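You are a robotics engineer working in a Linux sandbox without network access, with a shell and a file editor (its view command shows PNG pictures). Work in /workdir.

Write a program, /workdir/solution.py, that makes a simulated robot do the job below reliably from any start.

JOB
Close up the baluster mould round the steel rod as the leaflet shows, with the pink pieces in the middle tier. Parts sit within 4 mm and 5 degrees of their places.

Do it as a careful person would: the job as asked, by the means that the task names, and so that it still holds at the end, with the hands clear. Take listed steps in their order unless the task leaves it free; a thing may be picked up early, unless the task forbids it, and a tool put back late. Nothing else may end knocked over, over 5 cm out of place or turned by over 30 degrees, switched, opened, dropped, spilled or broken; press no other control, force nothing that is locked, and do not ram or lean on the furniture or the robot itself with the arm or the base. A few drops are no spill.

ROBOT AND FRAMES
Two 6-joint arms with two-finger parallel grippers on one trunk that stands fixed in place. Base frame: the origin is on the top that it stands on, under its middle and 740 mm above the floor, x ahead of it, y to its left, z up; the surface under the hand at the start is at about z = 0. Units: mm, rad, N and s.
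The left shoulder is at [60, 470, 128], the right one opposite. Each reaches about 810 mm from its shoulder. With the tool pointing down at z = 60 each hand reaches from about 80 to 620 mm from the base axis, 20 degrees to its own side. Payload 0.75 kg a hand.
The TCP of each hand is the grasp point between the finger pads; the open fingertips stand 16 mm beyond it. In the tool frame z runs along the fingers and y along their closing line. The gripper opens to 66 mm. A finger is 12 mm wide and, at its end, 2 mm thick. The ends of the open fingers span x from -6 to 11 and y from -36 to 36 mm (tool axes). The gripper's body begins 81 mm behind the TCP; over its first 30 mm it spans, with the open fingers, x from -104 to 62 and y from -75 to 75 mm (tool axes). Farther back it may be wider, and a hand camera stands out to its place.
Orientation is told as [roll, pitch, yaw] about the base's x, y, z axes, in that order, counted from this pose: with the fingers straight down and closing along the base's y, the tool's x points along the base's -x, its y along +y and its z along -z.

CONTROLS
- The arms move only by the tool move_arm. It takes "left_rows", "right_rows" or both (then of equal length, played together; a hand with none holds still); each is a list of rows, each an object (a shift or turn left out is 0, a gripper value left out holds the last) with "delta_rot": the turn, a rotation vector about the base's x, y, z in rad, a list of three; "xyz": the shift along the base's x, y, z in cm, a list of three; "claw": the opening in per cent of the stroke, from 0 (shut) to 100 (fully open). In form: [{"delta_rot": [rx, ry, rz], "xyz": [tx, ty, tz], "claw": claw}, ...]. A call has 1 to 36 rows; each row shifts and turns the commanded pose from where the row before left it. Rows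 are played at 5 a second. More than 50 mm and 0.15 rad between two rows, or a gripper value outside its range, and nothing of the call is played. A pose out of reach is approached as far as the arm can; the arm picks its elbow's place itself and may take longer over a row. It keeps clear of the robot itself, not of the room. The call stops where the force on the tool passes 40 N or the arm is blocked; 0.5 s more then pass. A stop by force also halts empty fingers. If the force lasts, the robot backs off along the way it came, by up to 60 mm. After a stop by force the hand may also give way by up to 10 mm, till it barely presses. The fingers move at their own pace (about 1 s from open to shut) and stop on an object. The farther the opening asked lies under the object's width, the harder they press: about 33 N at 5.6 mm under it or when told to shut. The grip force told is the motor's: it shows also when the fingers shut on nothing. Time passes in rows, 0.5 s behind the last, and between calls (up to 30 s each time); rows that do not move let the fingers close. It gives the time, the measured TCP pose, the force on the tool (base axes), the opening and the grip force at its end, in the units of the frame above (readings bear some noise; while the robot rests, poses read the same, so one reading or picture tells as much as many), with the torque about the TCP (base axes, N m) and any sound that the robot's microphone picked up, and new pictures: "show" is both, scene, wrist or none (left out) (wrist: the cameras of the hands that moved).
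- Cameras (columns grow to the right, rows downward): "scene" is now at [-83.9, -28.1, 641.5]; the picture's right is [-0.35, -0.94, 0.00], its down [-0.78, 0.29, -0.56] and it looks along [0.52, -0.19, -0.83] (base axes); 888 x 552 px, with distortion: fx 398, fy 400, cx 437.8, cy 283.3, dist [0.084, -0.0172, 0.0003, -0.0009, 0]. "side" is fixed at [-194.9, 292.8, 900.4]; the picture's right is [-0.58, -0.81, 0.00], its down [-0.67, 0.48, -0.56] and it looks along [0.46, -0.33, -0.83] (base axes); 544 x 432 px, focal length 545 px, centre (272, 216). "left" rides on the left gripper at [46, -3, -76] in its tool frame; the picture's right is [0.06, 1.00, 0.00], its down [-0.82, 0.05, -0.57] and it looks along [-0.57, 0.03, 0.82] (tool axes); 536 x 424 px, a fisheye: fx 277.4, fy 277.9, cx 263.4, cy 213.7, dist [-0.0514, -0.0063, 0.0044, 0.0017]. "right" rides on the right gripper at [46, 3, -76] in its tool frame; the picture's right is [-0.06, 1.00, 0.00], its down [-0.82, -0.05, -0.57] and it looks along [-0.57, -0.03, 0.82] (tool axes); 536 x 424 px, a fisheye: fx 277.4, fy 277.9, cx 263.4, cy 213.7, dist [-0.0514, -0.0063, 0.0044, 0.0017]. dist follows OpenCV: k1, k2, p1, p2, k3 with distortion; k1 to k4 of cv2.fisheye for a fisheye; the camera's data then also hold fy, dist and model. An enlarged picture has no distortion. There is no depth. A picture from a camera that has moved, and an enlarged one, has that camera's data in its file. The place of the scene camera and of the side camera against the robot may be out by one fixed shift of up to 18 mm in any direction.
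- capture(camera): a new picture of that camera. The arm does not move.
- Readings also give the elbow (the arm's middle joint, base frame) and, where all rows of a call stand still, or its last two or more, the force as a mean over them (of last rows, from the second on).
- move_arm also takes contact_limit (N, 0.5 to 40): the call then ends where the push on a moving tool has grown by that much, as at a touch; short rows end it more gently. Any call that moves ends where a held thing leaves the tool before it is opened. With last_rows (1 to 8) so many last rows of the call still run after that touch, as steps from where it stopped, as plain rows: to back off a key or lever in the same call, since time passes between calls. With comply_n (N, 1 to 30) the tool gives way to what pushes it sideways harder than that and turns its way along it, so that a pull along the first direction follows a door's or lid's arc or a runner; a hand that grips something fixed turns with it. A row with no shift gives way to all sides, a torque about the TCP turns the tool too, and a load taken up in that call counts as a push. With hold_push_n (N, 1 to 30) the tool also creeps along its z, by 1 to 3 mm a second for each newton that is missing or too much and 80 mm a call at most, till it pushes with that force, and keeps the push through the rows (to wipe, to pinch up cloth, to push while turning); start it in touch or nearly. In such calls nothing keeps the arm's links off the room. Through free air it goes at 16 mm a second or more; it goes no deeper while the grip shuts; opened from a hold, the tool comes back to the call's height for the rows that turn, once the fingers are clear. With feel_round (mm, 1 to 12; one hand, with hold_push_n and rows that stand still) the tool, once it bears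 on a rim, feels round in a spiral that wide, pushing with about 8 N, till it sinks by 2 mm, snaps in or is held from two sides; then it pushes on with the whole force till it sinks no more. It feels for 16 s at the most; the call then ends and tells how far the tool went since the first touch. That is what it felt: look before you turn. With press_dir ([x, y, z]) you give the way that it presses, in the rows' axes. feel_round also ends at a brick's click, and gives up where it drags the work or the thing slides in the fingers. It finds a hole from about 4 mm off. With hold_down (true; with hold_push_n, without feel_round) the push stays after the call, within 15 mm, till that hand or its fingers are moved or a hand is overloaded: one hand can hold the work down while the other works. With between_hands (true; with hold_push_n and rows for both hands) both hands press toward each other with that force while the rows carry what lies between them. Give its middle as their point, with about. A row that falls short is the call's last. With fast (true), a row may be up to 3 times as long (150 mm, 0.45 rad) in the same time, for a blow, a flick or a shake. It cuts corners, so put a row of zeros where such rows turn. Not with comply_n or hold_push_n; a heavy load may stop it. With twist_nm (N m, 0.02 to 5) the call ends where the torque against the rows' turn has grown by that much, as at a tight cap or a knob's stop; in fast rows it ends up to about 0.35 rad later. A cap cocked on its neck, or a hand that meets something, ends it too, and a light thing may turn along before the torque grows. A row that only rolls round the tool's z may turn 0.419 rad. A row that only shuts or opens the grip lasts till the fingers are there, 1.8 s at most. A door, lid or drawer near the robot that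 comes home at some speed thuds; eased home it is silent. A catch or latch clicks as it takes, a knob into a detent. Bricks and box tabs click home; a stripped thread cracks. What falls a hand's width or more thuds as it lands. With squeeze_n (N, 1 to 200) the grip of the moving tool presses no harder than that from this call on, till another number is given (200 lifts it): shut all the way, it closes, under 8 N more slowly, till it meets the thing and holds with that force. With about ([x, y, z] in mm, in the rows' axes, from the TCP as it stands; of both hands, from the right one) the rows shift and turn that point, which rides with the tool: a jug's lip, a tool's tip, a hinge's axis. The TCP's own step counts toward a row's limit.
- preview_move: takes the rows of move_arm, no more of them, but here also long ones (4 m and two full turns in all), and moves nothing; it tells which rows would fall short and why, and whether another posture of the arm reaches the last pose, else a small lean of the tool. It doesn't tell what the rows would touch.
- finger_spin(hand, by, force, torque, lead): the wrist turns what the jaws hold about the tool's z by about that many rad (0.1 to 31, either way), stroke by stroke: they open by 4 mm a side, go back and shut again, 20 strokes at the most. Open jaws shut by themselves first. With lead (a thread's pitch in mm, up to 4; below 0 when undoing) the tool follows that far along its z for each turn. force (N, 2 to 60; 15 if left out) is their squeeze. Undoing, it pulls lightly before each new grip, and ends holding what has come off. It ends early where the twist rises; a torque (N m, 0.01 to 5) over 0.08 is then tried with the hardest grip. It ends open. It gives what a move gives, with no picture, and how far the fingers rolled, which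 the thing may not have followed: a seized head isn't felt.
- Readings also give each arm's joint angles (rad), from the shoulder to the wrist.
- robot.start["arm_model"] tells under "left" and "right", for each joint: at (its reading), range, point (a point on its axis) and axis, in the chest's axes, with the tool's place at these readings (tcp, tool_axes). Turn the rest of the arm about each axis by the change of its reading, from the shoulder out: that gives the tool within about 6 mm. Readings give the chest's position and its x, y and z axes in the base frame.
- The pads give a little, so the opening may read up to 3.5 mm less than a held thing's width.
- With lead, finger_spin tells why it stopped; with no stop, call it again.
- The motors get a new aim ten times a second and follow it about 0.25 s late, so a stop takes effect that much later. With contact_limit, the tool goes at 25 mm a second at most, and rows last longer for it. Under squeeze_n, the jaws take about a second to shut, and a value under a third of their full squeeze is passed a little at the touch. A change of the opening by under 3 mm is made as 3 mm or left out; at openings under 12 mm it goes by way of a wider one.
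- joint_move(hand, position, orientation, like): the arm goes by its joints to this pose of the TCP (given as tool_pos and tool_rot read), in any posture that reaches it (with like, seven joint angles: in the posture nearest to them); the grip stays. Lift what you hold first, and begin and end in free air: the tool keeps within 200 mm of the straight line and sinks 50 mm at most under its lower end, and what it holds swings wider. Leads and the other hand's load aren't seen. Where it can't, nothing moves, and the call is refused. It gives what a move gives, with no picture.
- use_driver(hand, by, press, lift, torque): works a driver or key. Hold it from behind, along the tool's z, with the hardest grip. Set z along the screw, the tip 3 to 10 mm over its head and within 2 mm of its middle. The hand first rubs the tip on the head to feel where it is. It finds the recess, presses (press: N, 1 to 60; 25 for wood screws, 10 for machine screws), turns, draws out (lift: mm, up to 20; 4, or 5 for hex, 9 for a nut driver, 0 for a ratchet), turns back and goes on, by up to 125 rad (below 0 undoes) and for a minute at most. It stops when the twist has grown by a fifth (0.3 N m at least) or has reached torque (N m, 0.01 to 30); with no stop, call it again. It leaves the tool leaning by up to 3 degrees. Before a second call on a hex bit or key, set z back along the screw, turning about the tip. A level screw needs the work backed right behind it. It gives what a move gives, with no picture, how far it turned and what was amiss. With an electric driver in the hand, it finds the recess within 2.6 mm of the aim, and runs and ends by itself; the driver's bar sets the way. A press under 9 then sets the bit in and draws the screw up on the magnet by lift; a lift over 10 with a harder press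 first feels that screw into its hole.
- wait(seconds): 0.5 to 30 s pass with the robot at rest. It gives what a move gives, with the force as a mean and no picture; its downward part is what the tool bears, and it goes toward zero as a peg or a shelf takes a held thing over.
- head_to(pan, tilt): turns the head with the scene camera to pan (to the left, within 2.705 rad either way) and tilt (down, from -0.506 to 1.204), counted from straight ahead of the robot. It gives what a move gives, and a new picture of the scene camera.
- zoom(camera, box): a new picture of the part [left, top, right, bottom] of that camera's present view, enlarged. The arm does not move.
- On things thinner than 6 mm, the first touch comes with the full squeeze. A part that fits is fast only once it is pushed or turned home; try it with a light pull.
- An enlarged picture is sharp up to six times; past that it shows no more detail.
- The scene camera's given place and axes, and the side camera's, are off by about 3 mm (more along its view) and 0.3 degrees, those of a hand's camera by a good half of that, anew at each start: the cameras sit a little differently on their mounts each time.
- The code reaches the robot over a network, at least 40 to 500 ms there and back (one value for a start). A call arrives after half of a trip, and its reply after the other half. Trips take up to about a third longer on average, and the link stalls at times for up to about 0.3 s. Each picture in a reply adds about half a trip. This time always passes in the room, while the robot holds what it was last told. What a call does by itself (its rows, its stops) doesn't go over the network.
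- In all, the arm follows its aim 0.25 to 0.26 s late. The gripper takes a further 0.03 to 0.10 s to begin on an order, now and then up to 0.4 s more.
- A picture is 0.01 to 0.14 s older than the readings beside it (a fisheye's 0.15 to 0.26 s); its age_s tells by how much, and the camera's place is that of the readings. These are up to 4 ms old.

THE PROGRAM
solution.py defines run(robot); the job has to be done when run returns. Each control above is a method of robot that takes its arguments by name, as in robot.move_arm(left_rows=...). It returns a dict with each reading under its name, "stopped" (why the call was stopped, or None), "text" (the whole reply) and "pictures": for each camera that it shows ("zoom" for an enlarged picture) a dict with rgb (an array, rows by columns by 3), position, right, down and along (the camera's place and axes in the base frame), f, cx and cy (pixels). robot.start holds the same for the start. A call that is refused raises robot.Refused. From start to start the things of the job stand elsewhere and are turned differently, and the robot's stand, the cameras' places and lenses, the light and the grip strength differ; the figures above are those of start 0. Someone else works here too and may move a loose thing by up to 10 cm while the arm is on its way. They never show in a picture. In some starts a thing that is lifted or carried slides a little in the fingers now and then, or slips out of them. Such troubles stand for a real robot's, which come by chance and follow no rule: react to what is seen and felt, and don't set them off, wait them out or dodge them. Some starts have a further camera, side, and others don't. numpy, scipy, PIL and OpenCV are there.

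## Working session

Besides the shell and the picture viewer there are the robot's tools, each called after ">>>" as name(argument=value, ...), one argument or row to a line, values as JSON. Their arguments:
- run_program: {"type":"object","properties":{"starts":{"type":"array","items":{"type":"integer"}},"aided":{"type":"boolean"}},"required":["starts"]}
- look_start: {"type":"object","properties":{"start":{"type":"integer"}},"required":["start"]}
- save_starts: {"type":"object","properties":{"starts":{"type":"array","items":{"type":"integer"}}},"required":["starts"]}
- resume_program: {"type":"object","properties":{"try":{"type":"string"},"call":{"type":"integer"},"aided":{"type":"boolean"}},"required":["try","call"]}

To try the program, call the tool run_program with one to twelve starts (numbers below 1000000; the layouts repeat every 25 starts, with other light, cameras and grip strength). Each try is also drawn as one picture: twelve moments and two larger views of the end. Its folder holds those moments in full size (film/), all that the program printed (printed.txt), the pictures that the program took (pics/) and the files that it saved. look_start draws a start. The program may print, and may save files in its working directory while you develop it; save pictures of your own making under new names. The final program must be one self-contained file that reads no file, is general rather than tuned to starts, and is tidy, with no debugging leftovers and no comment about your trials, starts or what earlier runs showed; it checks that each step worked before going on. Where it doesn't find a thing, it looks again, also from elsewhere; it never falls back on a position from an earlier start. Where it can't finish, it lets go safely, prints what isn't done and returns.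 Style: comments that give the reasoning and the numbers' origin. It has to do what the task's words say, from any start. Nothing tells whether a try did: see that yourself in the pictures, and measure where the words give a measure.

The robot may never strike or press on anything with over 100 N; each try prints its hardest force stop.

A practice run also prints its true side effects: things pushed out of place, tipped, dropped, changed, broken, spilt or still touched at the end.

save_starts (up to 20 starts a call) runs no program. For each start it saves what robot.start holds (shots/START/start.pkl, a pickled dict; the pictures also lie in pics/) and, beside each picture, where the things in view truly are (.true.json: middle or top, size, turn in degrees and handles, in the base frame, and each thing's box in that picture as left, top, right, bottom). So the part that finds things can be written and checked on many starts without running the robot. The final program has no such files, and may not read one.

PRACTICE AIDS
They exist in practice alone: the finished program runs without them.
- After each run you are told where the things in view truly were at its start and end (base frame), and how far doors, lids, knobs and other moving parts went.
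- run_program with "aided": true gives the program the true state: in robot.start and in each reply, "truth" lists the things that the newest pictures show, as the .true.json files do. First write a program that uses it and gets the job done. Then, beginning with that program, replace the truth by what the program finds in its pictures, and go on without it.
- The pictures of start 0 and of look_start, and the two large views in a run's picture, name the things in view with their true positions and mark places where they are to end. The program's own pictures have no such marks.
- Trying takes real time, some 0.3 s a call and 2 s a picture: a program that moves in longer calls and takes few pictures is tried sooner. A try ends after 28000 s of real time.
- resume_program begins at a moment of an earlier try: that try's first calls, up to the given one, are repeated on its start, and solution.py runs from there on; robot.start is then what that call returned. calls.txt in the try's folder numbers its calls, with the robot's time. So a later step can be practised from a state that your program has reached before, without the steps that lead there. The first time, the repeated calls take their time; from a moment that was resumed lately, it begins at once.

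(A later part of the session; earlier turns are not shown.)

>>> run_program(
  starts=[4],
  aided=true,
)

```text
start 4: the program ran to its end; ended at 9 s after 12 calls; force stops 0; side effects: none; picture: runs/002_start4/film.png
truly, at the start (base frame, mm): steel rod middle [482.0, 307.0, 101.0], turned -88.0 degrees; white mould piece middle [157.0, 144.0, 25.0], turned -93.0 degrees; white mould piece middle [413.0, 364.0, 25.0], turned 89.0 degrees; blue frame middle [275.0, -183.0, 8.0], turned -15.0 degrees; pink mould piece middle [234.0, 323.0, 25.0], turned -101.0 degrees; pink mould piece middle [467.0, 159.0, 25.0], turned 101.0 degrees; blue frame middle [249.0, -396.0, 8.0], turned -161.0 degrees; white mould piece middle [289.0, 187.0, 25.0], turned -78.0 degrees; white mould piece middle [322.0, 360.0, 25.0], turned 79.0 degrees; green top plate middle [466.0, -203.0, 10.0], turned -93.0 degrees; pouring spout middle [473.0, -2.0, 19.0], turned -168.0 degrees; rod holder middle [482.0, 307.0, 18.0], turned -88.0 degrees; drying plaster roundel middle [680.0, 550.0, 13.0], turned -90.0 degrees; leaflet middle [646.0, 63.0, 133.0], turned -93.0 degrees
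truly, at the end (base frame, mm): steel rod middle [482.0, 307.0, 101.0], turned -88.0 degrees; white mould piece middle [157.0, 144.0, 25.0], turned -93.0 degrees; white mould piece middle [413.0, 364.0, 25.0], turned 89.0 degrees; blue frame middle [275.0, -183.0, 8.0], turned -15.0 degrees; pink mould piece middle [234.0, 323.0, 25.0], turned -101.0 degrees; pink mould piece middle [467.0, 159.0, 25.0], turned 101.0 degrees; blue frame middle [249.0, -396.0, 8.0], turned -161.0 degrees; white mould piece middle [289.0, 187.0, 25.0], turned -78.0 degrees; white mould piece middle [322.0, 360.0, 25.0], turned 79.0 degrees; green top plate middle [466.0, -203.0, 10.0], turned -93.0 degrees; pouring spout middle [473.0, -2.0, 19.0], turned -168.0 degrees; rod holder middle [482.0, 307.0, 18.0], turned -88.0 degrees; drying plaster roundel middle [680.0, 550.0, 13.0], turned -90.0 degrees; leaflet middle [646.0, 63.0, 133.0], turned -93.0 degrees
n': array([-0.7653,  0.0262, -0.6431]), 'along': array([ 0.6428, -0.022 , -0.7657]), 'f': 3031.4, 'cx': 362.0, 'cy': 1287.0, 'age_s': 0.024, 'rgb': (549, 888, 3)}
leaf10 {'position': array([-71.5,  -3.1, 650.4]), 'right': array([-0.0343, -0.9994,  0.    ]), 'down': array([-0.7653,  0.0262, -0.6431]), 'along': array([ 0.6428, -0.022 , -0.7657]), 'f': 3061.6, 'cx': 1167.8, 'cy': 959.4, 'age_s': 0.043, 'rgb': (549, 888, 3)}
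leaf11 {'position': array([-71.5,  -3.1, 650.4]), 'right': array([-0.0343, -0.9994,  0.    ]), 'down': array([-0.7653,  0.0262, -0.6431]), 'along': array([ 0.6428, -0.022 , -0.7657]), 'f': 3019.9, 'cx': 362.0, 'cy': 952.3, 'age_s': 0.038, 'rgb': (549, 888, 3)}
leaf20 {'position': array([-71.5,  -3.1, 650.4]), 'right': array([-0.0343, -0.9994,  0.    ]), 'down': array([-0.7653,  0.0262, -0.6431]), 'along': array([ 0.6428, -0.022 , -0.7657]), 'f': 3059.3, 'cx': 1168.9, 'cy': 621.7, 'age_s': 0.037, 'rgb': (549, 888, 3)}
leaf21 {'position': array([-71.5,  -3.1, 650.4]), 'right': array([-0.0343, -0.9994,  0.    ]), 'down': array([-0.7653,  0.0262, -0.6431]), 'along': array([ 0.6428, -0.022 , -0.7657]), 'f': 3015.4, 'cx': 362.0, 'cy': 617.7, 'age_s': 0.022, 'rgb': (549, 888, 3)}
base {'position': array([-71.5,  -3.1, 650.4]), 'right': array([-0.0343, -0.9994,  0.    ]), 'down': array([-0.7653,  0.0262, -0.6431]), 'along': array([ 0.6428, -0.022 , -0.7657]), 'f': 1980.8, 'cx': 459.3, 'cy': -37.1, 'age_s': 0.017, 'rgb': (549, 888, 3)}
pcs {'position': array([-71.5,  -3.1, 650.4]), 'right': array([-0.0343, -0.9994,  0.    ]), 'down': array([-0.7653,  0.0262, -0.6431]), 'along': array([ 0.6428, -0.022 , -0.7657]), 'f': 1419.6, 'cx': 978.3, 'cy': 52.6, 'age_s': 0.019, 'rgb': (549, 888, 3)}
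fr {'position': array([-71.5,  -3.1, 650.4]), 'right': array([-0.0343, -0.9994,  0.    ]), 'down': array([-0.7653,  0.0262, -0.6431]), 'along': array([ 0.6428, -0.022 , -0.7657]), 'f': 1496.4, 'cx': -175.5, 'cy': -41.2, 'age_s': 0.048, 'rgb': (549, 888, 3)}
top {'position': array([-71.5,  -3.1, 650.4]), 'right': array([-0.0343, -0.9994,  0.    ]), 'down': array([-0.7653,  0.0262, -0.6431]), 'along': array([ 0.6428, -0.022 , -0.7657]), 'f': 1874.4, 'cx': 198.7, 'cy': 291.9, 'age_s': 0.039, 'rgb': (549, 888, 3)}
rod {'position': array([-71.5,  -3.1, 650.4]), 'right': array([-0.0343, -0.9994,  0.    ]), 'down': array([-0.7653,  0.0262, -0.6431]), 'along': array([ 0.6428, -0.022 , -0.7657]), 'f': 1795.1, 'cx': 1025.3, 'cy': 415.6, 'age_s': 0.018, 'rgb': (549, 888, 3)}
```

```bash
cd /workdir; ls -R runs/002_start4; head -c 5000 runs/002_start4/printed.txt; cat runs/002_start4/calls.txt
```

```text
runs/002_start4:
base.png
calls.txt
film
film.png
fr.png
leaf.png
leaf00.png
leaf01.png
leaf10.png
leaf11.png
leaf20.png
leaf21.png
pcs.png
pics
printed.txt
rod.png
solution.py
top.png

runs/002_start4/film:
00_0s.png
01_0s.png
02_0s.png
03_5s.png
04_5s.png
05_5s.png
06_5s.png
07_5s.png
08_5s.png
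09_9s.png
10_9s.png
11_9s.png

runs/002_start4/pics:
000_left.json
000_left.png
000_right.json
000_right.png
000_scene.json
000_scene.png
000_side.json
000_side.png
001_zoom.json
001_zoom.png
002_zoom.json
002_zoom.png
003_zoom.json
003_zoom.png
004_zoom.json
004_zoom.png
005_zoom.json
005_zoom.png
006_zoom.json
006_zoom.png
007_zoom.json
007_zoom.png
008_zoom.json
008_zoom.png
010_zoom.json
010_zoom.png
011_zoom.json
011_zoom.png
012_zoom.json
012_zoom.png
013_zoom.json
013_zoom.png
time_s: 0.0
left_tool_pos: [432.0, 388.7, 236.2]
left_tool_rot: [0.003, 0.012, -0.002]
left_ft_force: [0.1, 0.1, -0.3]
left_torque: [0.01, -0.01, 0.04]
left_opening: 65.9
left_finger_force: 0.0
left_joint angles: [0.216, 0.082, 0.0, 1.443, -0.002, 1.63, 0.213]
left_elbow: [142.0, 452.1, 422.0]
right_tool_pos: [396.0, -470.3, 204.5]
right_tool_rot: [-0.002, 0.011, 0.003]
right_ft_force: [-0.2, 0.0, 0.2]
right_torque: [-0.02, -0.01, -0.03]
right_opening: 65.9
right_finger_force: 0.0
right_joint angles: [0.0, -0.068, 0.0, 1.728, -0.002, 1.492, -0.003]
right_elbow: [99.0, -470.1, 430.9]
chest position: [0.0, -0.1, 128.0]
chest axes: [[1.0, 0.0, 0.0], [0.0, 1.0, 0.0], [0.0, 0.0, 1.0]]
head pan, tilt: [-0.035, 0.873]
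[{'name': 'steel rod', 'centre': [482.0, 307.0, 101.0], 'size': [8.0, 8.0, 190.0], 'yaw': -88.0, 'tilt': 0, 'foot_top_z': [6.0, 196.0]}, {'name': 'white mould piece', 'centre': [157.0, 144.0, 25.0], 'size': [100.0, 44.0, 50.0], 'yaw': -93.0, 'tilt': 0, 'foot_top_z': [0.0, 50.0]}, {'name': 'white mould piece', 'centre': [413.0, 364.0, 25.0], 'size': [100.0, 44.0, 50.0], 'yaw': 89.0, 'tilt': 0, 'foot_top_z': [0.0, 50.0]}, {'name': 'blue frame', 'centre': [275.0, -183.0, 8.0], 'size': [164.0, 102.0, 15.0], 'yaw': -15.0, 'tilt': 0, 'foot_top_z': [0.0, 15.0]}, {'name': 'pink mould piece', 'centre': [234.0, 323.0, 25.0], 'size': [100.0, 44.0, 50.0], 'yaw': -101.0, 'tilt': 0, 'foot_top_z': [0.0, 50.0]}, {'name': 'pink mould piece', 'centre': [467.0, 159.0, 25.0], 'size': [100.0, 44.0, 50.0], 'yaw': 101.0, 'tilt': 0, 'foot_top_z': [0.0, 50.0]}, {'name': 'blue frame', 'centre': [249.0, -396.0, 8.0], 'size': [164.0, 102.0, 15.0], 'yaw': -161.0, 'tilt': 0, 'foot_top_z': [0.0, 15.0]}, {'name': 'white mould piece', 'centre': [289.0, 187.0, 25.0], 'size': [100.0, 44.0, 50.0], 'yaw': -78.0, 'tilt': 0, 'foot_top_z': [0.0, 50.0]}, {'name': 'white mould piece', 'centre': [322.0, 360.0, 25.0], 'size': [100.0, 44.0, 50.0], 'yaw': 79.0, 'tilt': 0, 'foot_top_z': [0.0, 50.0]}, {'name': 'green top plate', 'centre': [466.0, -203.0, 10.0], 'size': [164.0, 102.0, 20.0], 'yaw': -93.0, 'tilt': 0, 'foot_top_z': [0.0, 20.0]}, {'name': 'pouring spout', 'centre': [473.0, -2.0, 19.0], 'size': [52.0, 52.0, 38.0], 'yaw': -168.0, 'tilt': 0, 'foot_top_z': [0.0, 38.0]}, {'name': 'rod holder', 'centre': [482.0, 307.0, 18.0], 'size': [60.0, 60.0, 36.0], 'yaw': -88.0, 'tilt': 0, 'foot_top_z': [0.0, 36.0]}, {'name': 'drying plaster roundel', 'centre': [680.0, 550.0, 13.0], 'size': [130.0, 130.0, 26.0], 'yaw': -90.0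, 'tilt': 0, 'foot_top_z': [0.0, 26.0]}, {'name': 'leaflet', 'centre': [646.0, 63.0, 133.0], 'size': [420.0, 193.0, 265.0], 'yaw': -93.0, 'tilt': 0, 'foot_top_z': [0.0, 265.0]}]
leaf {'position': array([-71.5,  -3.1, 650.4]), 'right': array([-0.0343, -0.9994,  0.    ]), 'down': array([-0.7653,  0.0262, -0.6431]), 'along': array([ 0.6428, -0.022 , -0.7657]), 'f': 1334.5, 'cx': 582.4, 'cy': 616.7, 'age_s': 0.02, 'rgb': (549, 888, 3)}
leaf00 {'position': array([-71.5,  -3.1, 650.4]), 'right': array([-0.0343, -0.9994,  0.    ]), 'down': array([-0.7653,  0.0262, -0.6431]), 'along': array([ 0.6428, -0.022 , -0.7657]), 'f': 3066.3, 'cx': 1166.2, 'cy': 1294.6, 'age_s': 0.029, 'rgb': (549, 888, 3)}
leaf01 {'position': array([-71.5,  -3.1, 650.4]), 'right': array([-0.0343, -0.9994,  0.    ]), 'down': array([-0.7653,  0.0262, -0.6431]), 'along': array([ 0.6428, -0.022 , -0.7657]), 'f': 3031.4, 'cx': 362.0, 'cy': 1287.0, 'age_s': 0.024, 'rgb': (549, 888, 3)}
leaf10 {'position': array([-71.5,  -3.1, 650.4]), 'right': array([-0.0343, -0.9994,  0.    ]), 'down': array([-0.7653,  0.0262, -0.6431]), 'along': array([ 0.6428, -0.022 , -0.7657]), 'f': 3061.6, 'cx': 1167.8, 'cy': 959.4, 'age_s': 0.043, 'rgb': (549, 888, 3)}
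leaf11 {'position': array([-71.5,  -3.1, 650.4]), 'right': array([-0.0343, -0.9994,  0.    ]), 'down': array([-0.7653,  0.0262, -0.6431]), 'along': array([ 0.6428, -0.022 , -0.7657]), 'f': 3019.9, 'cx': 362.0, 'cy': 952.3, 'age_s': 0.038, 'rgb': (549, 888, 3)}
leaf20 {'position': array([-71.5,  -3.1, 650.4]), 'right': array([-0.0343, -0.9994,  0.    ]), 'down': array([-0.7653,  0.0262, -0.6431]), 'along': array([ 0.6428, -0.022 , -0.7657]), 'f': 3059.3, 'cx': 1168.9, 'cy': 621.7, 'age_s': 0.037, 'rgb': (549, 888, 3)}
leaf21 {'position': array([-71.5,  -3.1, 650.4]), 'right': array([-0.0343, -0.9994,  0.    ]), 'down': array([-0.7653,  0.0262, -0.6431]), 'along': array([ 0.6428, -0.022 , -0.7657]), 'f': 3015.4, 'cx': 362.0, 'cy': 617.7, 'age_s': 0.022, 'rgb': (549, 888, 3)}
base {'position': array([-71.5,  -3.1, 650.4]), 'right': array([-0.0343, -0.9994,  0.    ]), 'down': array([-0.7653,  0.0262, -0.6431]), 'along': array([ 0.6428, -0.022 , -0.7657]), 'f': 1980.8, 'cx': 459.3, 'cy': -37.1, 'age_s': 0.017, 'rgb': (549, 888, 3)}
pcs {'position': array([-71.5,  -3.1, 650.4]), 'right': array([-0.0343, -0.9994,  0.    ]), 'down': array([-0.7653,  0.0262, -0.6431]), 'along': array([ 0.6428, -0.022 , -0.7657]), 'f': 1419.6, 'cx': 978.3, 'cy1 0.2 s zoom
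2 0.9 s zoom
3 1.6 s zoom
4 2.4 s zoom
5 3.1 s zoom
6 3.8 s zoom
7 4.5 s zoom
8 5.2 s zoom
9 6.0 s zoom
10 6.7 s zoom
11 7.5 s zoom
12 8.3 s zoom
```

View /workdir/runs/002_start4/leaf.png

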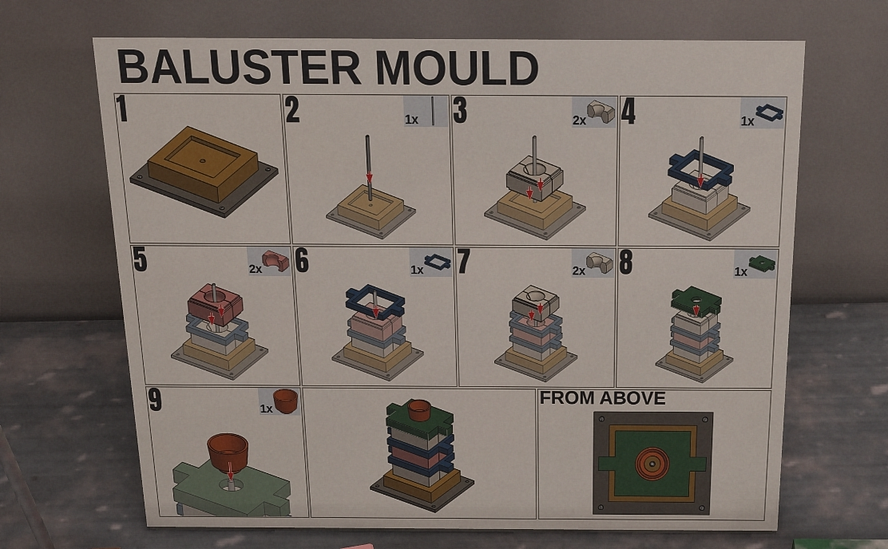

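```bash
cd /workdir; python3 -c "
from PIL import Image
im=Image.new('RGB',(888*2,549*3))
for i in range(3):
    for j in range(2):
        im.paste(Image.open(f'runs/002_start4/leaf{i}{j}.png'),(888*j,549*i))
im.save('v/a.png')
im=Image.new('RGB',(888*2,549*3))
for k,n in enumerate(['base','pcs','fr','top','rod']):
    im.paste(Image.open(f'runs/002_start4/{n}.png'),(888*(k%2),549*(k//2)))
im.save('v/b.png')
"
```

```text
(no output)
```

View /workdir/v/a.png

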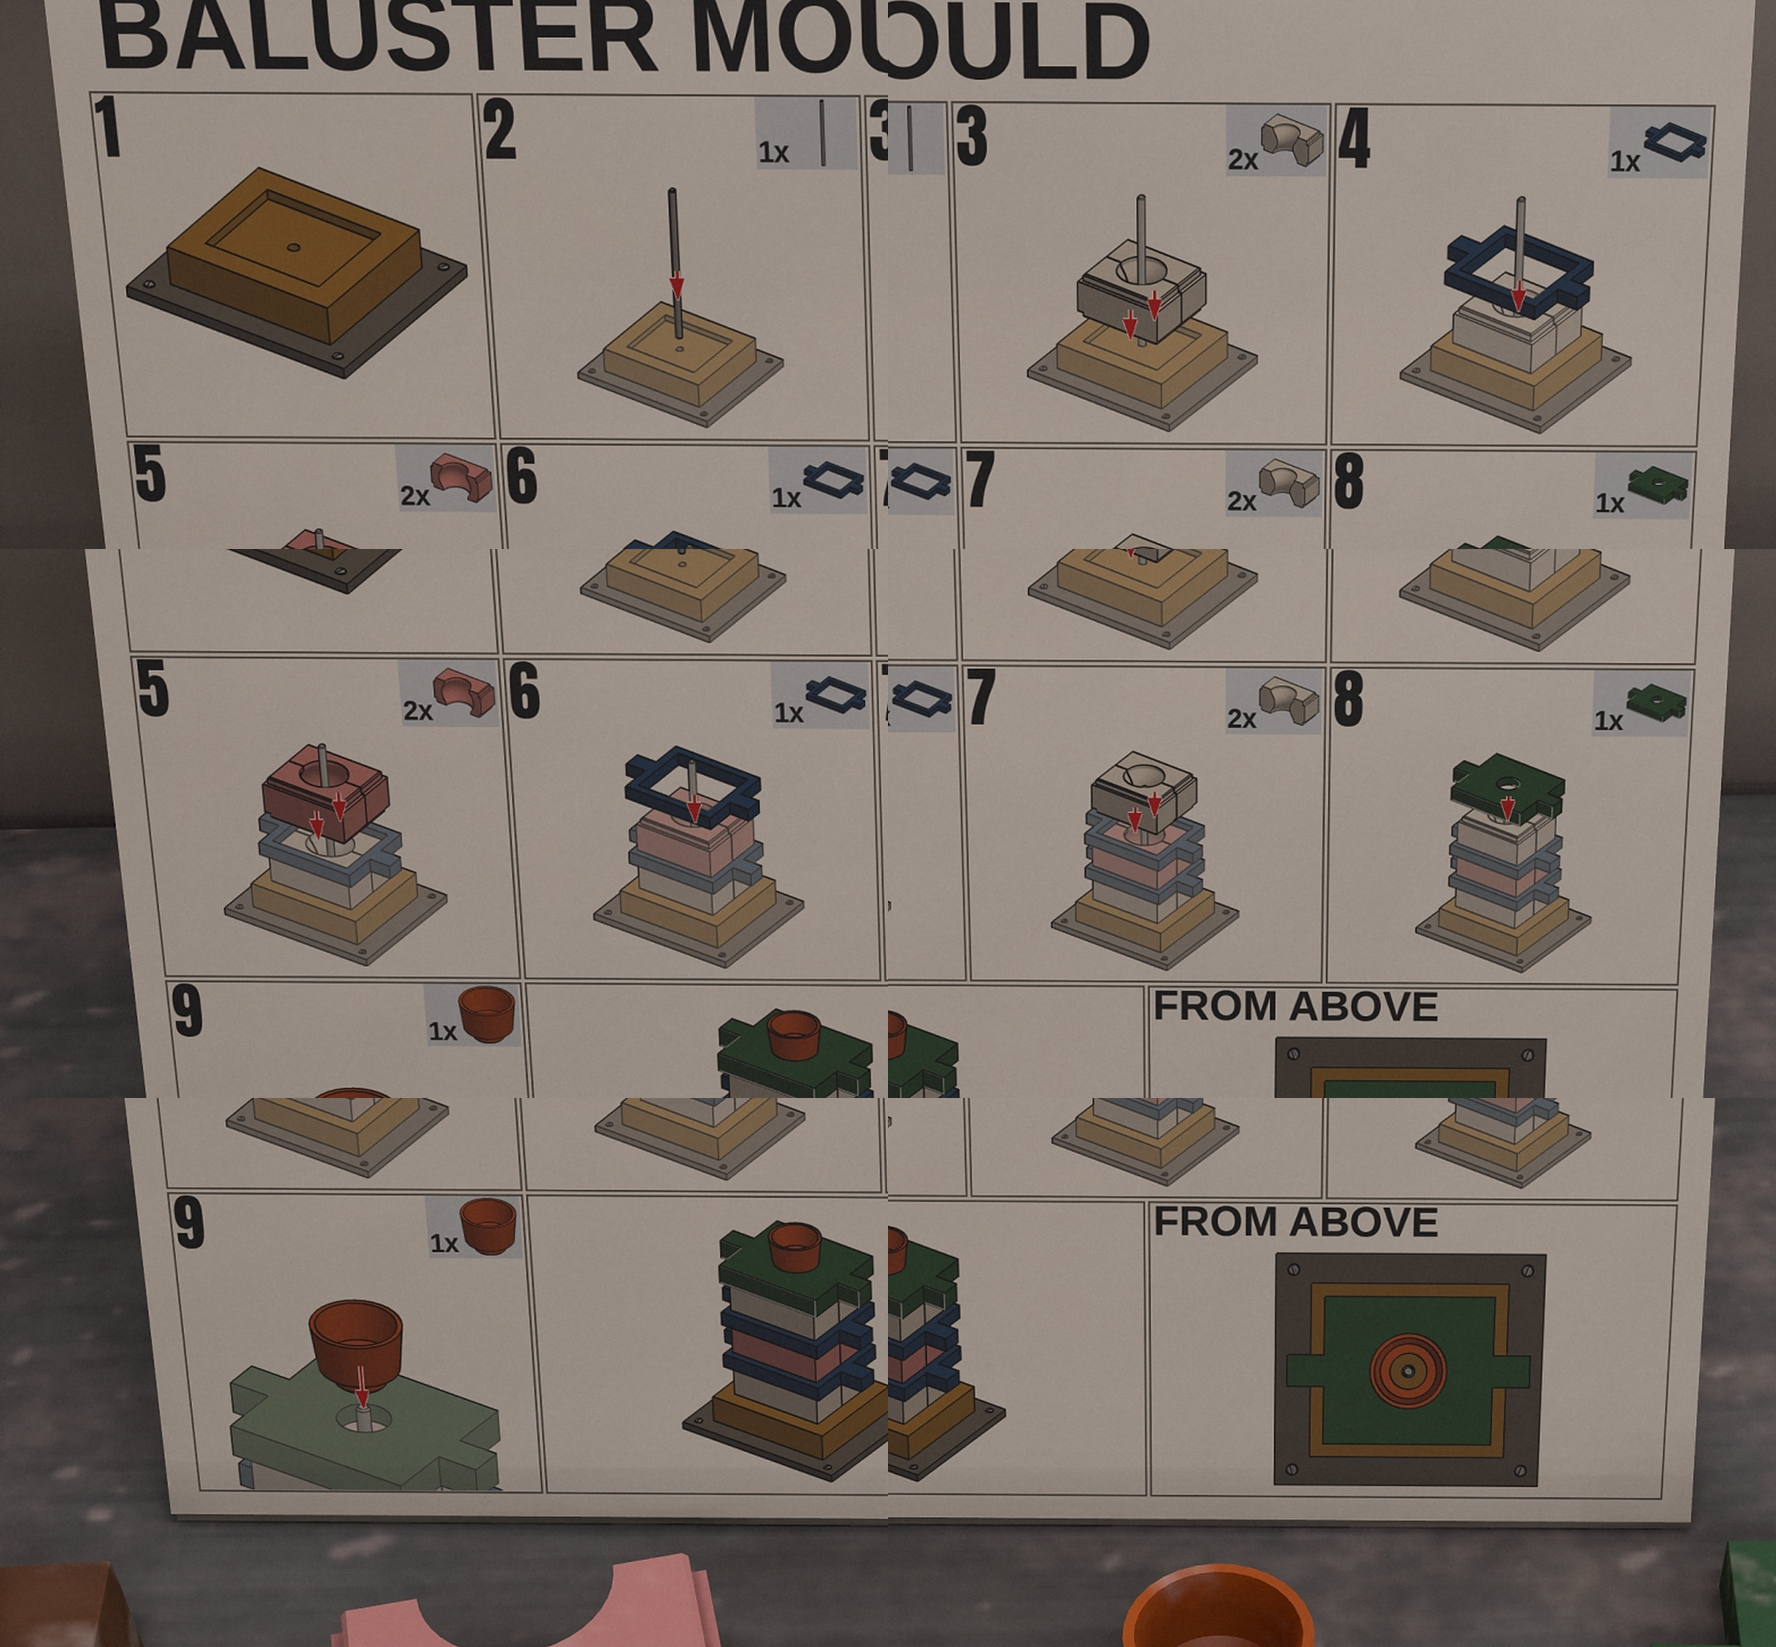

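View /workdir/v/b.png

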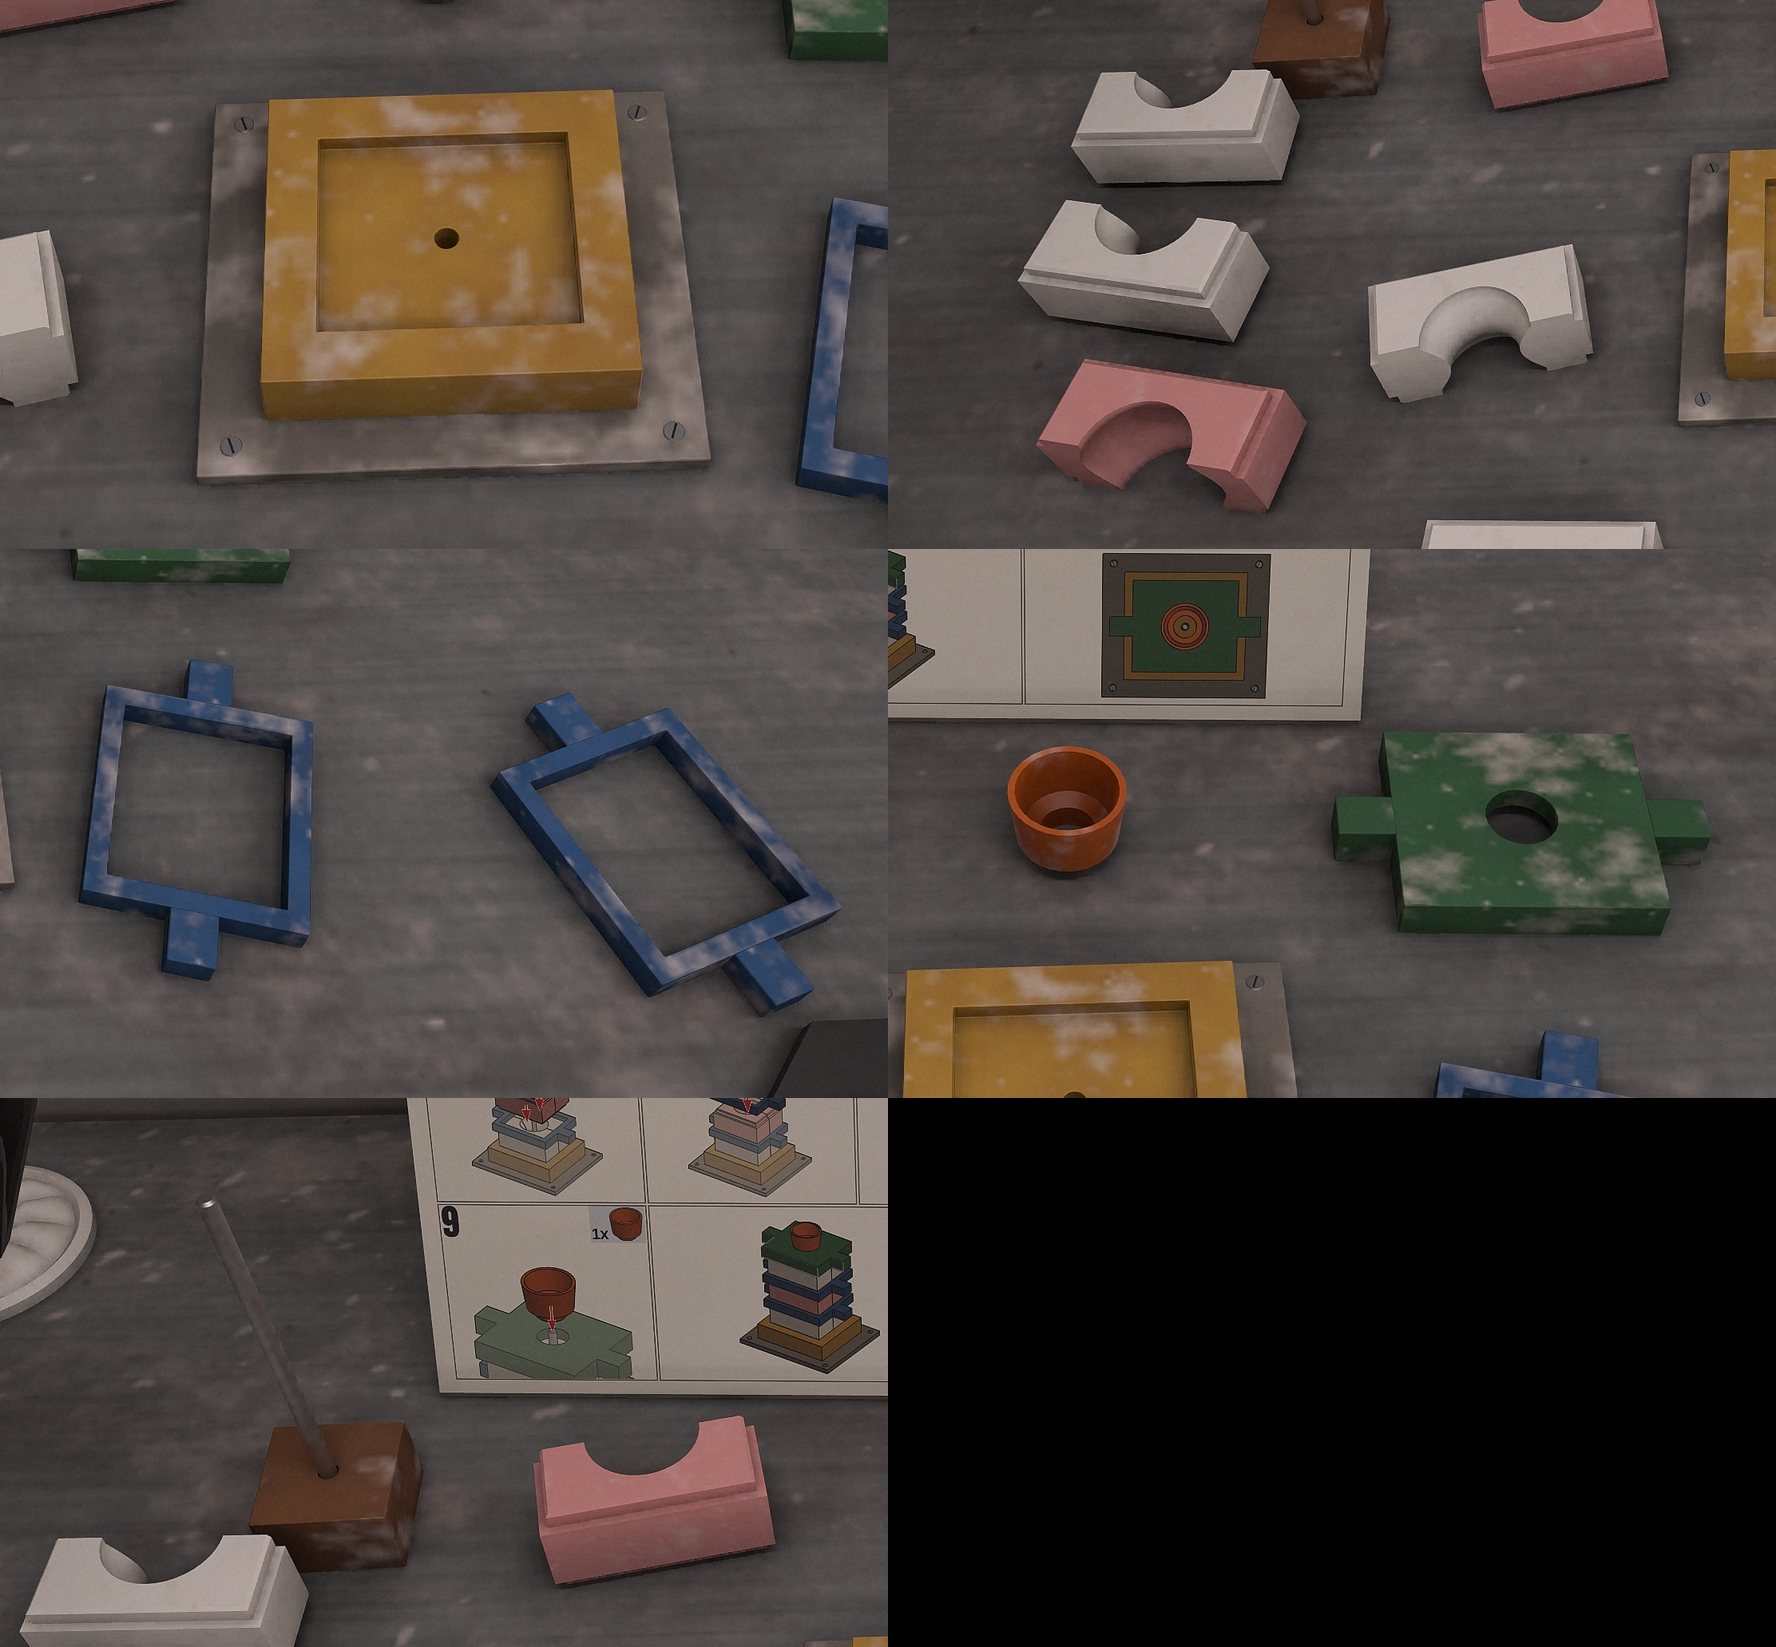

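```bash
cd /workdir; mkdir -p dev; cat > dev/geo.py <<'E'
import numpy as np, json, cv2
from PIL import Image
def load(path):
    c=json.load(open(path+'.json')); c={k:(np.array(v) if isinstance(v,list) else v) for k,v in c.items()}
    c['rgb']=np.array(Image.open(path+'.png').convert('RGB')); return c
def ray(c,u,v):
    x=(u-c['cx'])/c['f']; y=(v-c['cy'])/c.get('fy',c['f'])
    if 'dist' in c:
        K=np.array([[c['f'],0,c['cx']],[0,c['fy'],c['cy']],[0,0,1]]);p=np.array([[[u,v]]],float)
        x,y=(cv2.fisheye.undistortPoints(p,K,c['dist']) if c['model']=='fisheye' else cv2.undistortPoints(p,K,c['dist']))[0,0]
    return x*c['right']+y*c['down']+c['along']
def onz(c,u,v,z):
    d=ray(c,u,v); return c['position']+d*(z-c['position'][2])/d[2]
E
python3 -c "
import sys; sys.path.insert(0,'dev')
from geo import *
for i in range(13):
    c=load(f'shots/{i}/pics/000_scene'); h=cv2.cvtColor(c['rgb'],cv2.COLOR_RGB2HSV)
    m=((h[...,0]>12)&(h[...,0]<28)&(h[...,1]>130)).astype(np.uint8)
    n,l,st,ce=cv2.connectedComponentsWithStats(cv2.morphologyEx(m,cv2.MORPH_CLOSE,np.ones((5,5))))
    k=1+np.argmax(st[1:,4]); print(i,onz(c,*ce[k],28).round(), c['position'],c['f'],c['rgb'].shape)
"
cat > solution.py <<'E'
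import numpy as np, cv2
from scipy.spatial.transform import Rotation as Ro
def proj(c,P):
    d=np.array(P,float)-c['position']; q=np.array([d@c['right'],d@c['down'],d@c['along']])
    K=np.array([[c['f'],0,c['cx']],[0,c.get('fy',c['f']),c['cy']],[0,0,1]])
    return cv2.projectPoints(q[None],np.zeros(3),np.zeros(3),K,np.array(c.get('dist',np.zeros(5)),float))[0][0,0]
def run(robot):
    s=robot.start
    def z(cam,P,w):
        u,v=proj(s['pictures'][cam],P)
        h=w*s['pictures'][cam]['rgb'].shape[0]/s['pictures'][cam]['rgb'].shape[1]
        r=robot.zoom(camera=cam,box=[int(u-w/2),int(v-h/2),int(u+w/2),int(v+h/2)])
        return r
    for t in s['truth']:
        if t['name'] in('leaflet','rod holder','drying plaster roundel'): continue
        for cam in('scene','side'):
            r=z(cam,t['centre'],130 if t['size'][0]>120 else 100)
            print(t['name'],t['centre'],cam,r['pictures']['zoom']['f'])
    for cam in('scene','side'): z(cam,[325,0,20],140)
E
```

```text
0 [251. -97.  28.] [-83.9 -28.1 641.5] 398.0 (552, 888, 3)
1 [321. -92.  28.] [-83.8 -27.6 641.4] 435.2 (552, 888, 3)
2 [328. -87.  28.] [-84.  -11.8 637.1] 454.8 (552, 888, 3)
3 [304. -97.  28.] [-84.1 -20.7 638.9] 407.7 (552, 888, 3)
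4 [310. -12.  28.] [-71.5  -3.1 650.4] 356.0 (552, 888, 3)
5 [319.   2.  28.] [-74.6 -11.1 647.3] 438.8 (552, 888, 3)
6 [305. -91.  28.] [-85.  -27.1 639.9] 432.4 (552, 888, 3)
7 [318. -95.  28.] [-79.9 -19.2 642.8] 420.0 (552, 888, 3)
8 [301.  59.  28.] [-78.9  -1.6 641.4] 408.0 (552, 888, 3)
9 [ 305. -100.   28.] [-93.5 -19.4 630.5] 333.0 (552, 888, 3)
10 [273. -49.  28.] [-83.3 -15.8 638.6] 454.8 (552, 888, 3)
11 [312.   7.  28.] [-77.7  -9.4 643.4] 376.9 (552, 888, 3)
12 [302.  50.  28.] [-79.8   6.3 640.8] 443.7 (552, 888, 3)
```

>>> run_program(
  starts=[4],
  aided=true,
)

```text
start 4: the program ran to its end; ended at 11 s after 24 calls; force stops 0; side effects: none; picture: runs/003_start4/film.png
truly, at the start (base frame, mm): steel rod middle [482.0, 307.0, 101.0], turned -88.0 degrees; white mould piece middle [157.0, 144.0, 25.0], turned -93.0 degrees; white mould piece middle [413.0, 364.0, 25.0], turned 89.0 degrees; blue frame middle [275.0, -183.0, 8.0], turned -15.0 degrees; pink mould piece middle [234.0, 323.0, 25.0], turned -101.0 degrees; pink mould piece middle [467.0, 159.0, 25.0], turned 101.0 degrees; blue frame middle [249.0, -396.0, 8.0], turned -161.0 degrees; white mould piece middle [289.0, 187.0, 25.0], turned -78.0 degrees; white mould piece middle [322.0, 360.0, 25.0], turned 79.0 degrees; green top plate middle [466.0, -203.0, 10.0], turned -93.0 degrees; pouring spout middle [473.0, -2.0, 19.0], turned -168.0 degrees; rod holder middle [482.0, 307.0, 18.0], turned -88.0 degrees; drying plaster roundel middle [680.0, 550.0, 13.0], turned -90.0 degrees; leaflet middle [646.0, 63.0, 133.0], turned -93.0 degrees
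truly, at the end (base frame, mm): steel rod middle [482.0, 307.0, 101.0], turned -88.0 degrees; white mould piece middle [157.0, 144.0, 25.0], turned -93.0 degrees; white mould piece middle [413.0, 364.0, 25.0], turned 89.0 degrees; blue frame middle [275.0, -183.0, 8.0], turned -15.0 degrees; pink mould piece middle [234.0, 323.0, 25.0], turned -101.0 degrees; pink mould piece middle [467.0, 159.0, 25.0], turned 101.0 degrees; blue frame middle [249.0, -396.0, 8.0], turned -161.0 degrees; white mould piece middle [289.0, 187.0, 25.0], turned -78.0 degrees; white mould piece middle [322.0, 360.0, 25.0], turned 79.0 degrees; green top plate middle [466.0, -203.0, 10.0], turned -93.0 degrees; pouring spout middle [473.0, -2.0, 19.0], turned -168.0 degrees; rod holder middle [482.0, 307.0, 18.0], turned -88.0 degrees; drying plaster roundel middle [680.0, 550.0, 13.0], turned -90.0 degrees; leaflet middle [646.0, 63.0, 133.0], turned -93.0 degrees
steel rod [482.0, 307.0, 101.0] scene 3150.6
steel rod [482.0, 307.0, 101.0] side 3204.7
white mould piece [157.0, 144.0, 25.0] scene 3220.4
white mould piece [157.0, 144.0, 25.0] side 3204.7
white mould piece [413.0, 364.0, 25.0] scene 3207.9
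white mould piece [413.0, 364.0, 25.0] side 3204.7
blue frame [275.0, -183.0, 8.0] scene 2440.8
blue frame [275.0, -183.0, 8.0] side 2483.4
pink mould piece [234.0, 323.0, 25.0] scene 3191.4
pink mould piece [234.0, 323.0, 25.0] side 3228.4
pink mould piece [467.0, 159.0, 25.0] scene 3174.9
pink mould piece [467.0, 159.0, 25.0] side 3228.4
blue frame [249.0, -396.0, 8.0] scene 2448.1
blue frame [249.0, -396.0, 8.0] side 2465.1
white mould piece [289.0, 187.0, 25.0] scene 3183.1
white mould piece [289.0, 187.0, 25.0] side 3228.4
white mould piece [322.0, 360.0, 25.0] scene 3203.7
white mould piece [322.0, 360.0, 25.0] side 3204.7
green top plate [466.0, -203.0, 10.0] scene 2431.2
green top plate [466.0, -203.0, 10.0] side 2483.4
pouring spout [473.0, -2.0, 19.0] scene 3166.1
pouring spout [473.0, -2.0, 19.0] side 3204.7
```

```bash
cd /workdir; ls runs/003_start4/pics | grep png | tr '\n' ' '; python3 -c "
from PIL import Image
import glob
f=sorted(glob.glob('runs/003_start4/pics/*zoom.png'))
im=Image.new('RGB',(888*2,549*2))
for k,n in enumerate([2,8,6,20]):
    im.paste(Image.open(f[n]),(888*(k%2),549*(k//2))); print(f[n])
im.save('v/a.png')
"
```

```text
000_left.png 000_right.png 000_scene.png 000_side.png 001_zoom.png 002_zoom.png 003_zoom.png 004_zoom.png 005_zoom.png 006_zoom.png 007_zoom.png 008_zoom.png 009_zoom.png 010_zoom.png 011_zoom.png 012_zoom.png 014_zoom.png 015_zoom.png 016_zoom.png 017_zoom.png 018_zoom.png 019_zoom.png 020_zoom.png 021_zoom.png 022_zoom.png 023_zoom.png 024_zoom.png 025_zoom.png runs/003_start4/pics/003_zoom.png
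runs/003_start4/pics/009_zoom.png
runs/003_start4/pics/007_zoom.png
runs/003_start4/pics/022_zoom.png
```

View /workdir/v/a.png

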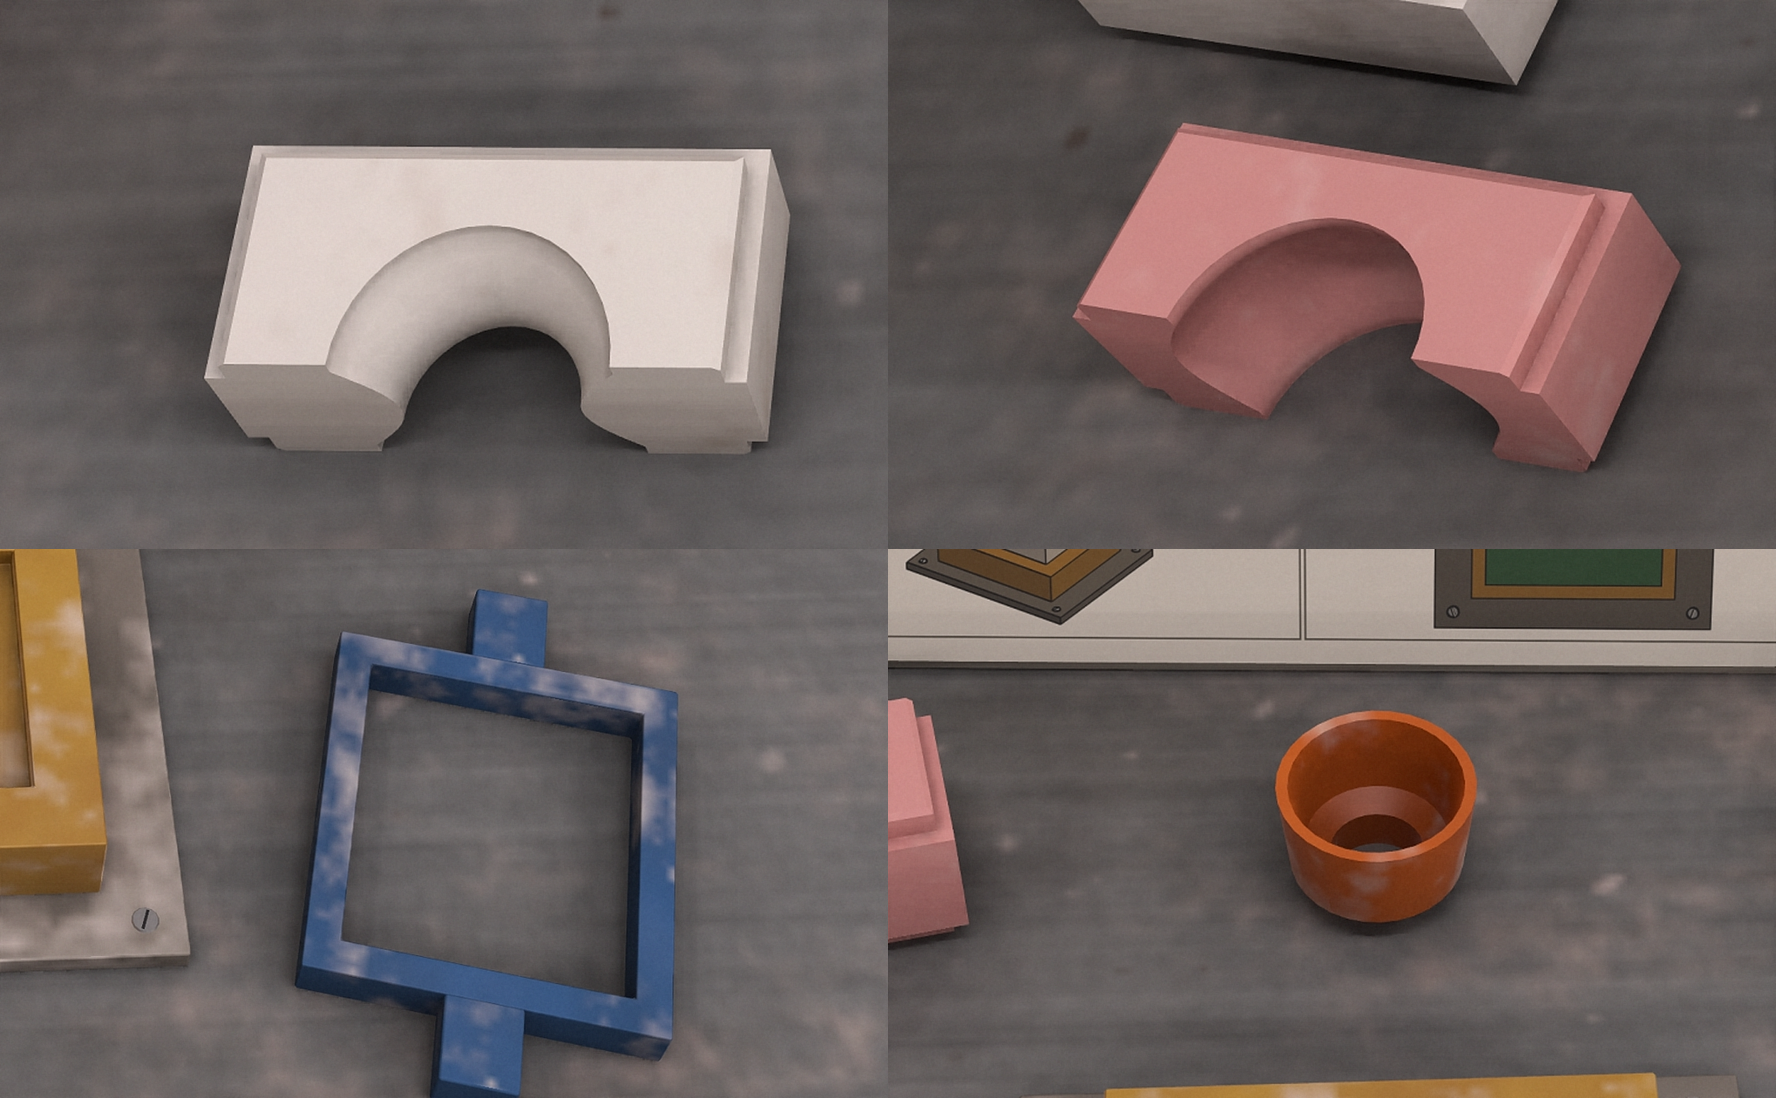

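```bash
cd /workdir; python3 -c "
from PIL import Image
a=Image.open('runs/003_start4/pics/003_zoom.png')
im=Image.new('RGB',(1320,480))
im.paste(a.crop((200,345,420,465)).resize((660,360),Image.BICUBIC),(0,0))
im.paste(a.crop((570,345,790,465)).resize((660,360),Image.BICUBIC),(660,0))
im=im.crop((0,0,1320,360))
im.save('v/a.png')
"
```

```text
(no output)
```

View /workdir/v/a.png

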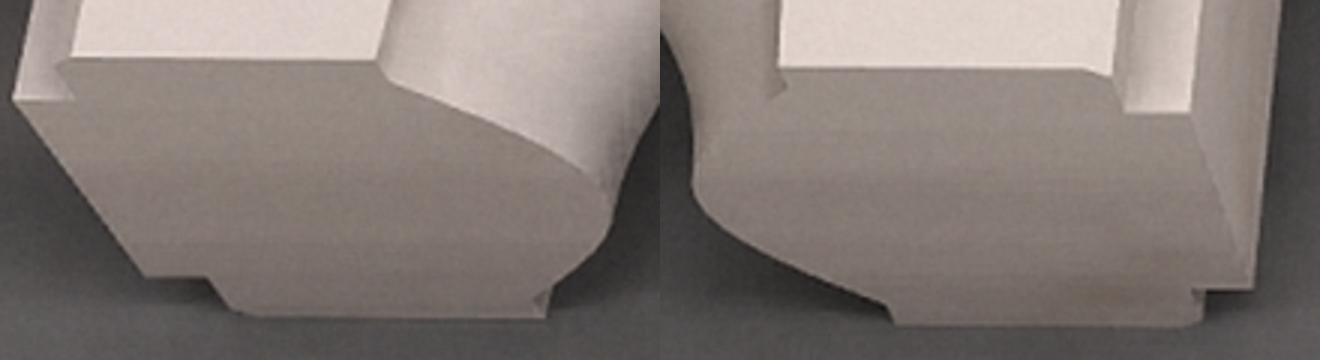

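```bash
cd /workdir; cat > dev/m1.py <<'E'
import sys; sys.path.insert(0,'dev')
from geo import *
from scipy.optimize import least_squares
from scipy.spatial.transform import Rotation as Ro
c=load('runs/003_start4/pics/003_zoom')
L=lambda u,v:(200+u/3-.5,345+v/3-.5); Rr=lambda u,v:(570+(u-660)/3-.5,345+v/3-.5)
def proj(c,P):
    d=P-c['position']; z=d@c['along']; return np.stack([c['cx']+c['f']*(d@c['right'])/z,c['cy']+c['f']*(d@c['down'])/z],-1)
def pts(p):
    h,s,ch,cz,r,rz,sy=p
    return [((-50,0,50-h),L(13,98)),((-50,0,h),L(145,276)),((50,0,50-h),Rr(1190,112)),((50,0,h),Rr(1255,289)),
     ((-s,0,50-h),L(74,98)),((-s,0,h),L(208,277)),((s,0,50-h),Rr(1126,111)),((s,0,h),Rr(1192,288)),
     ((-s,0,50-cz),L(56,68)),((s,0,50-cz),Rr(1112,77)),((-s+ch,0,50),L(71,57)),((s-ch,0,50),Rr(1083,68)),
     ((-s,0,cz),L(230,309)),((s,0,cz),Rr(1203,320)),((-s+ch,0,0),L(254,316)),((s-ch,0,0),Rr(1182,326)),
     ((-r,0,50),L(376,60)),((r,0,50),Rr(780,66)),((-r,0,0),L(545,318)),((r,0,0),Rr(895,324)),
     ((-r,0,50-rz),L(389,80)),((r,0,rz),Rr(887,306)),
     ((-50,44,50-h),(252.5,145)),((50,44,50-h),(770,148.5)),((50,44,h),(790,213)),((-s+ch,sy-ch,50),(267,157)),((s-ch,sy-ch,50),(736,160))]
def f(x):
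    R=Ro.from_rotvec(x[:3]).as_matrix(); pp=pts(x[6:])
    P=np.array([a for a,b in pp])@R.T+x[3:6]
    return (proj(c,P)-np.array([b for a,b in pp])).ravel()
r=least_squares(f,[0,0,-1.62,135,145,0,7,46,1.5,1.5,27,4,40])
print(r.x.round(2),np.abs(r.fun).max(),r.fun.std())
R=Ro.from_rotvec(r.x[:3]).as_matrix();t=r.x[3:6]
def onface(uv):
    d=R.T@ray(c,*uv); o=R.T@(c['position']-t); return (o-d*o[1]/d[1]).round(1)
for uv in [L(450,102),L(520,135),L(575,167),L(603,190),L(611,215),L(598,245),L(560,280),Rr(694,190),Rr(715,220),Rr(780,259),Rr(840,286)]: print(onface(uv))
E
python3 dev/m1.py
```

```text
[  0.    -0.    -1.61 132.33 132.74   0.16   7.84  46.04   1.46   1.65
  25.96   3.72  39.96] 1.5467094862436852 0.5193887097555445
[-23.1   0.   42.5]
[-20.1  -0.   36.4]
[-17.9   0.   30.4]
[-17.   0.  26.]
[-17.5   0.   21.1]
[-19.5   0.   15.2]
[-23.4   0.    8.1]
[17.1  0.  26.8]
[17.5  0.  21. ]
[20.4  0.  13.3]
[23.5  0.   8. ]
```

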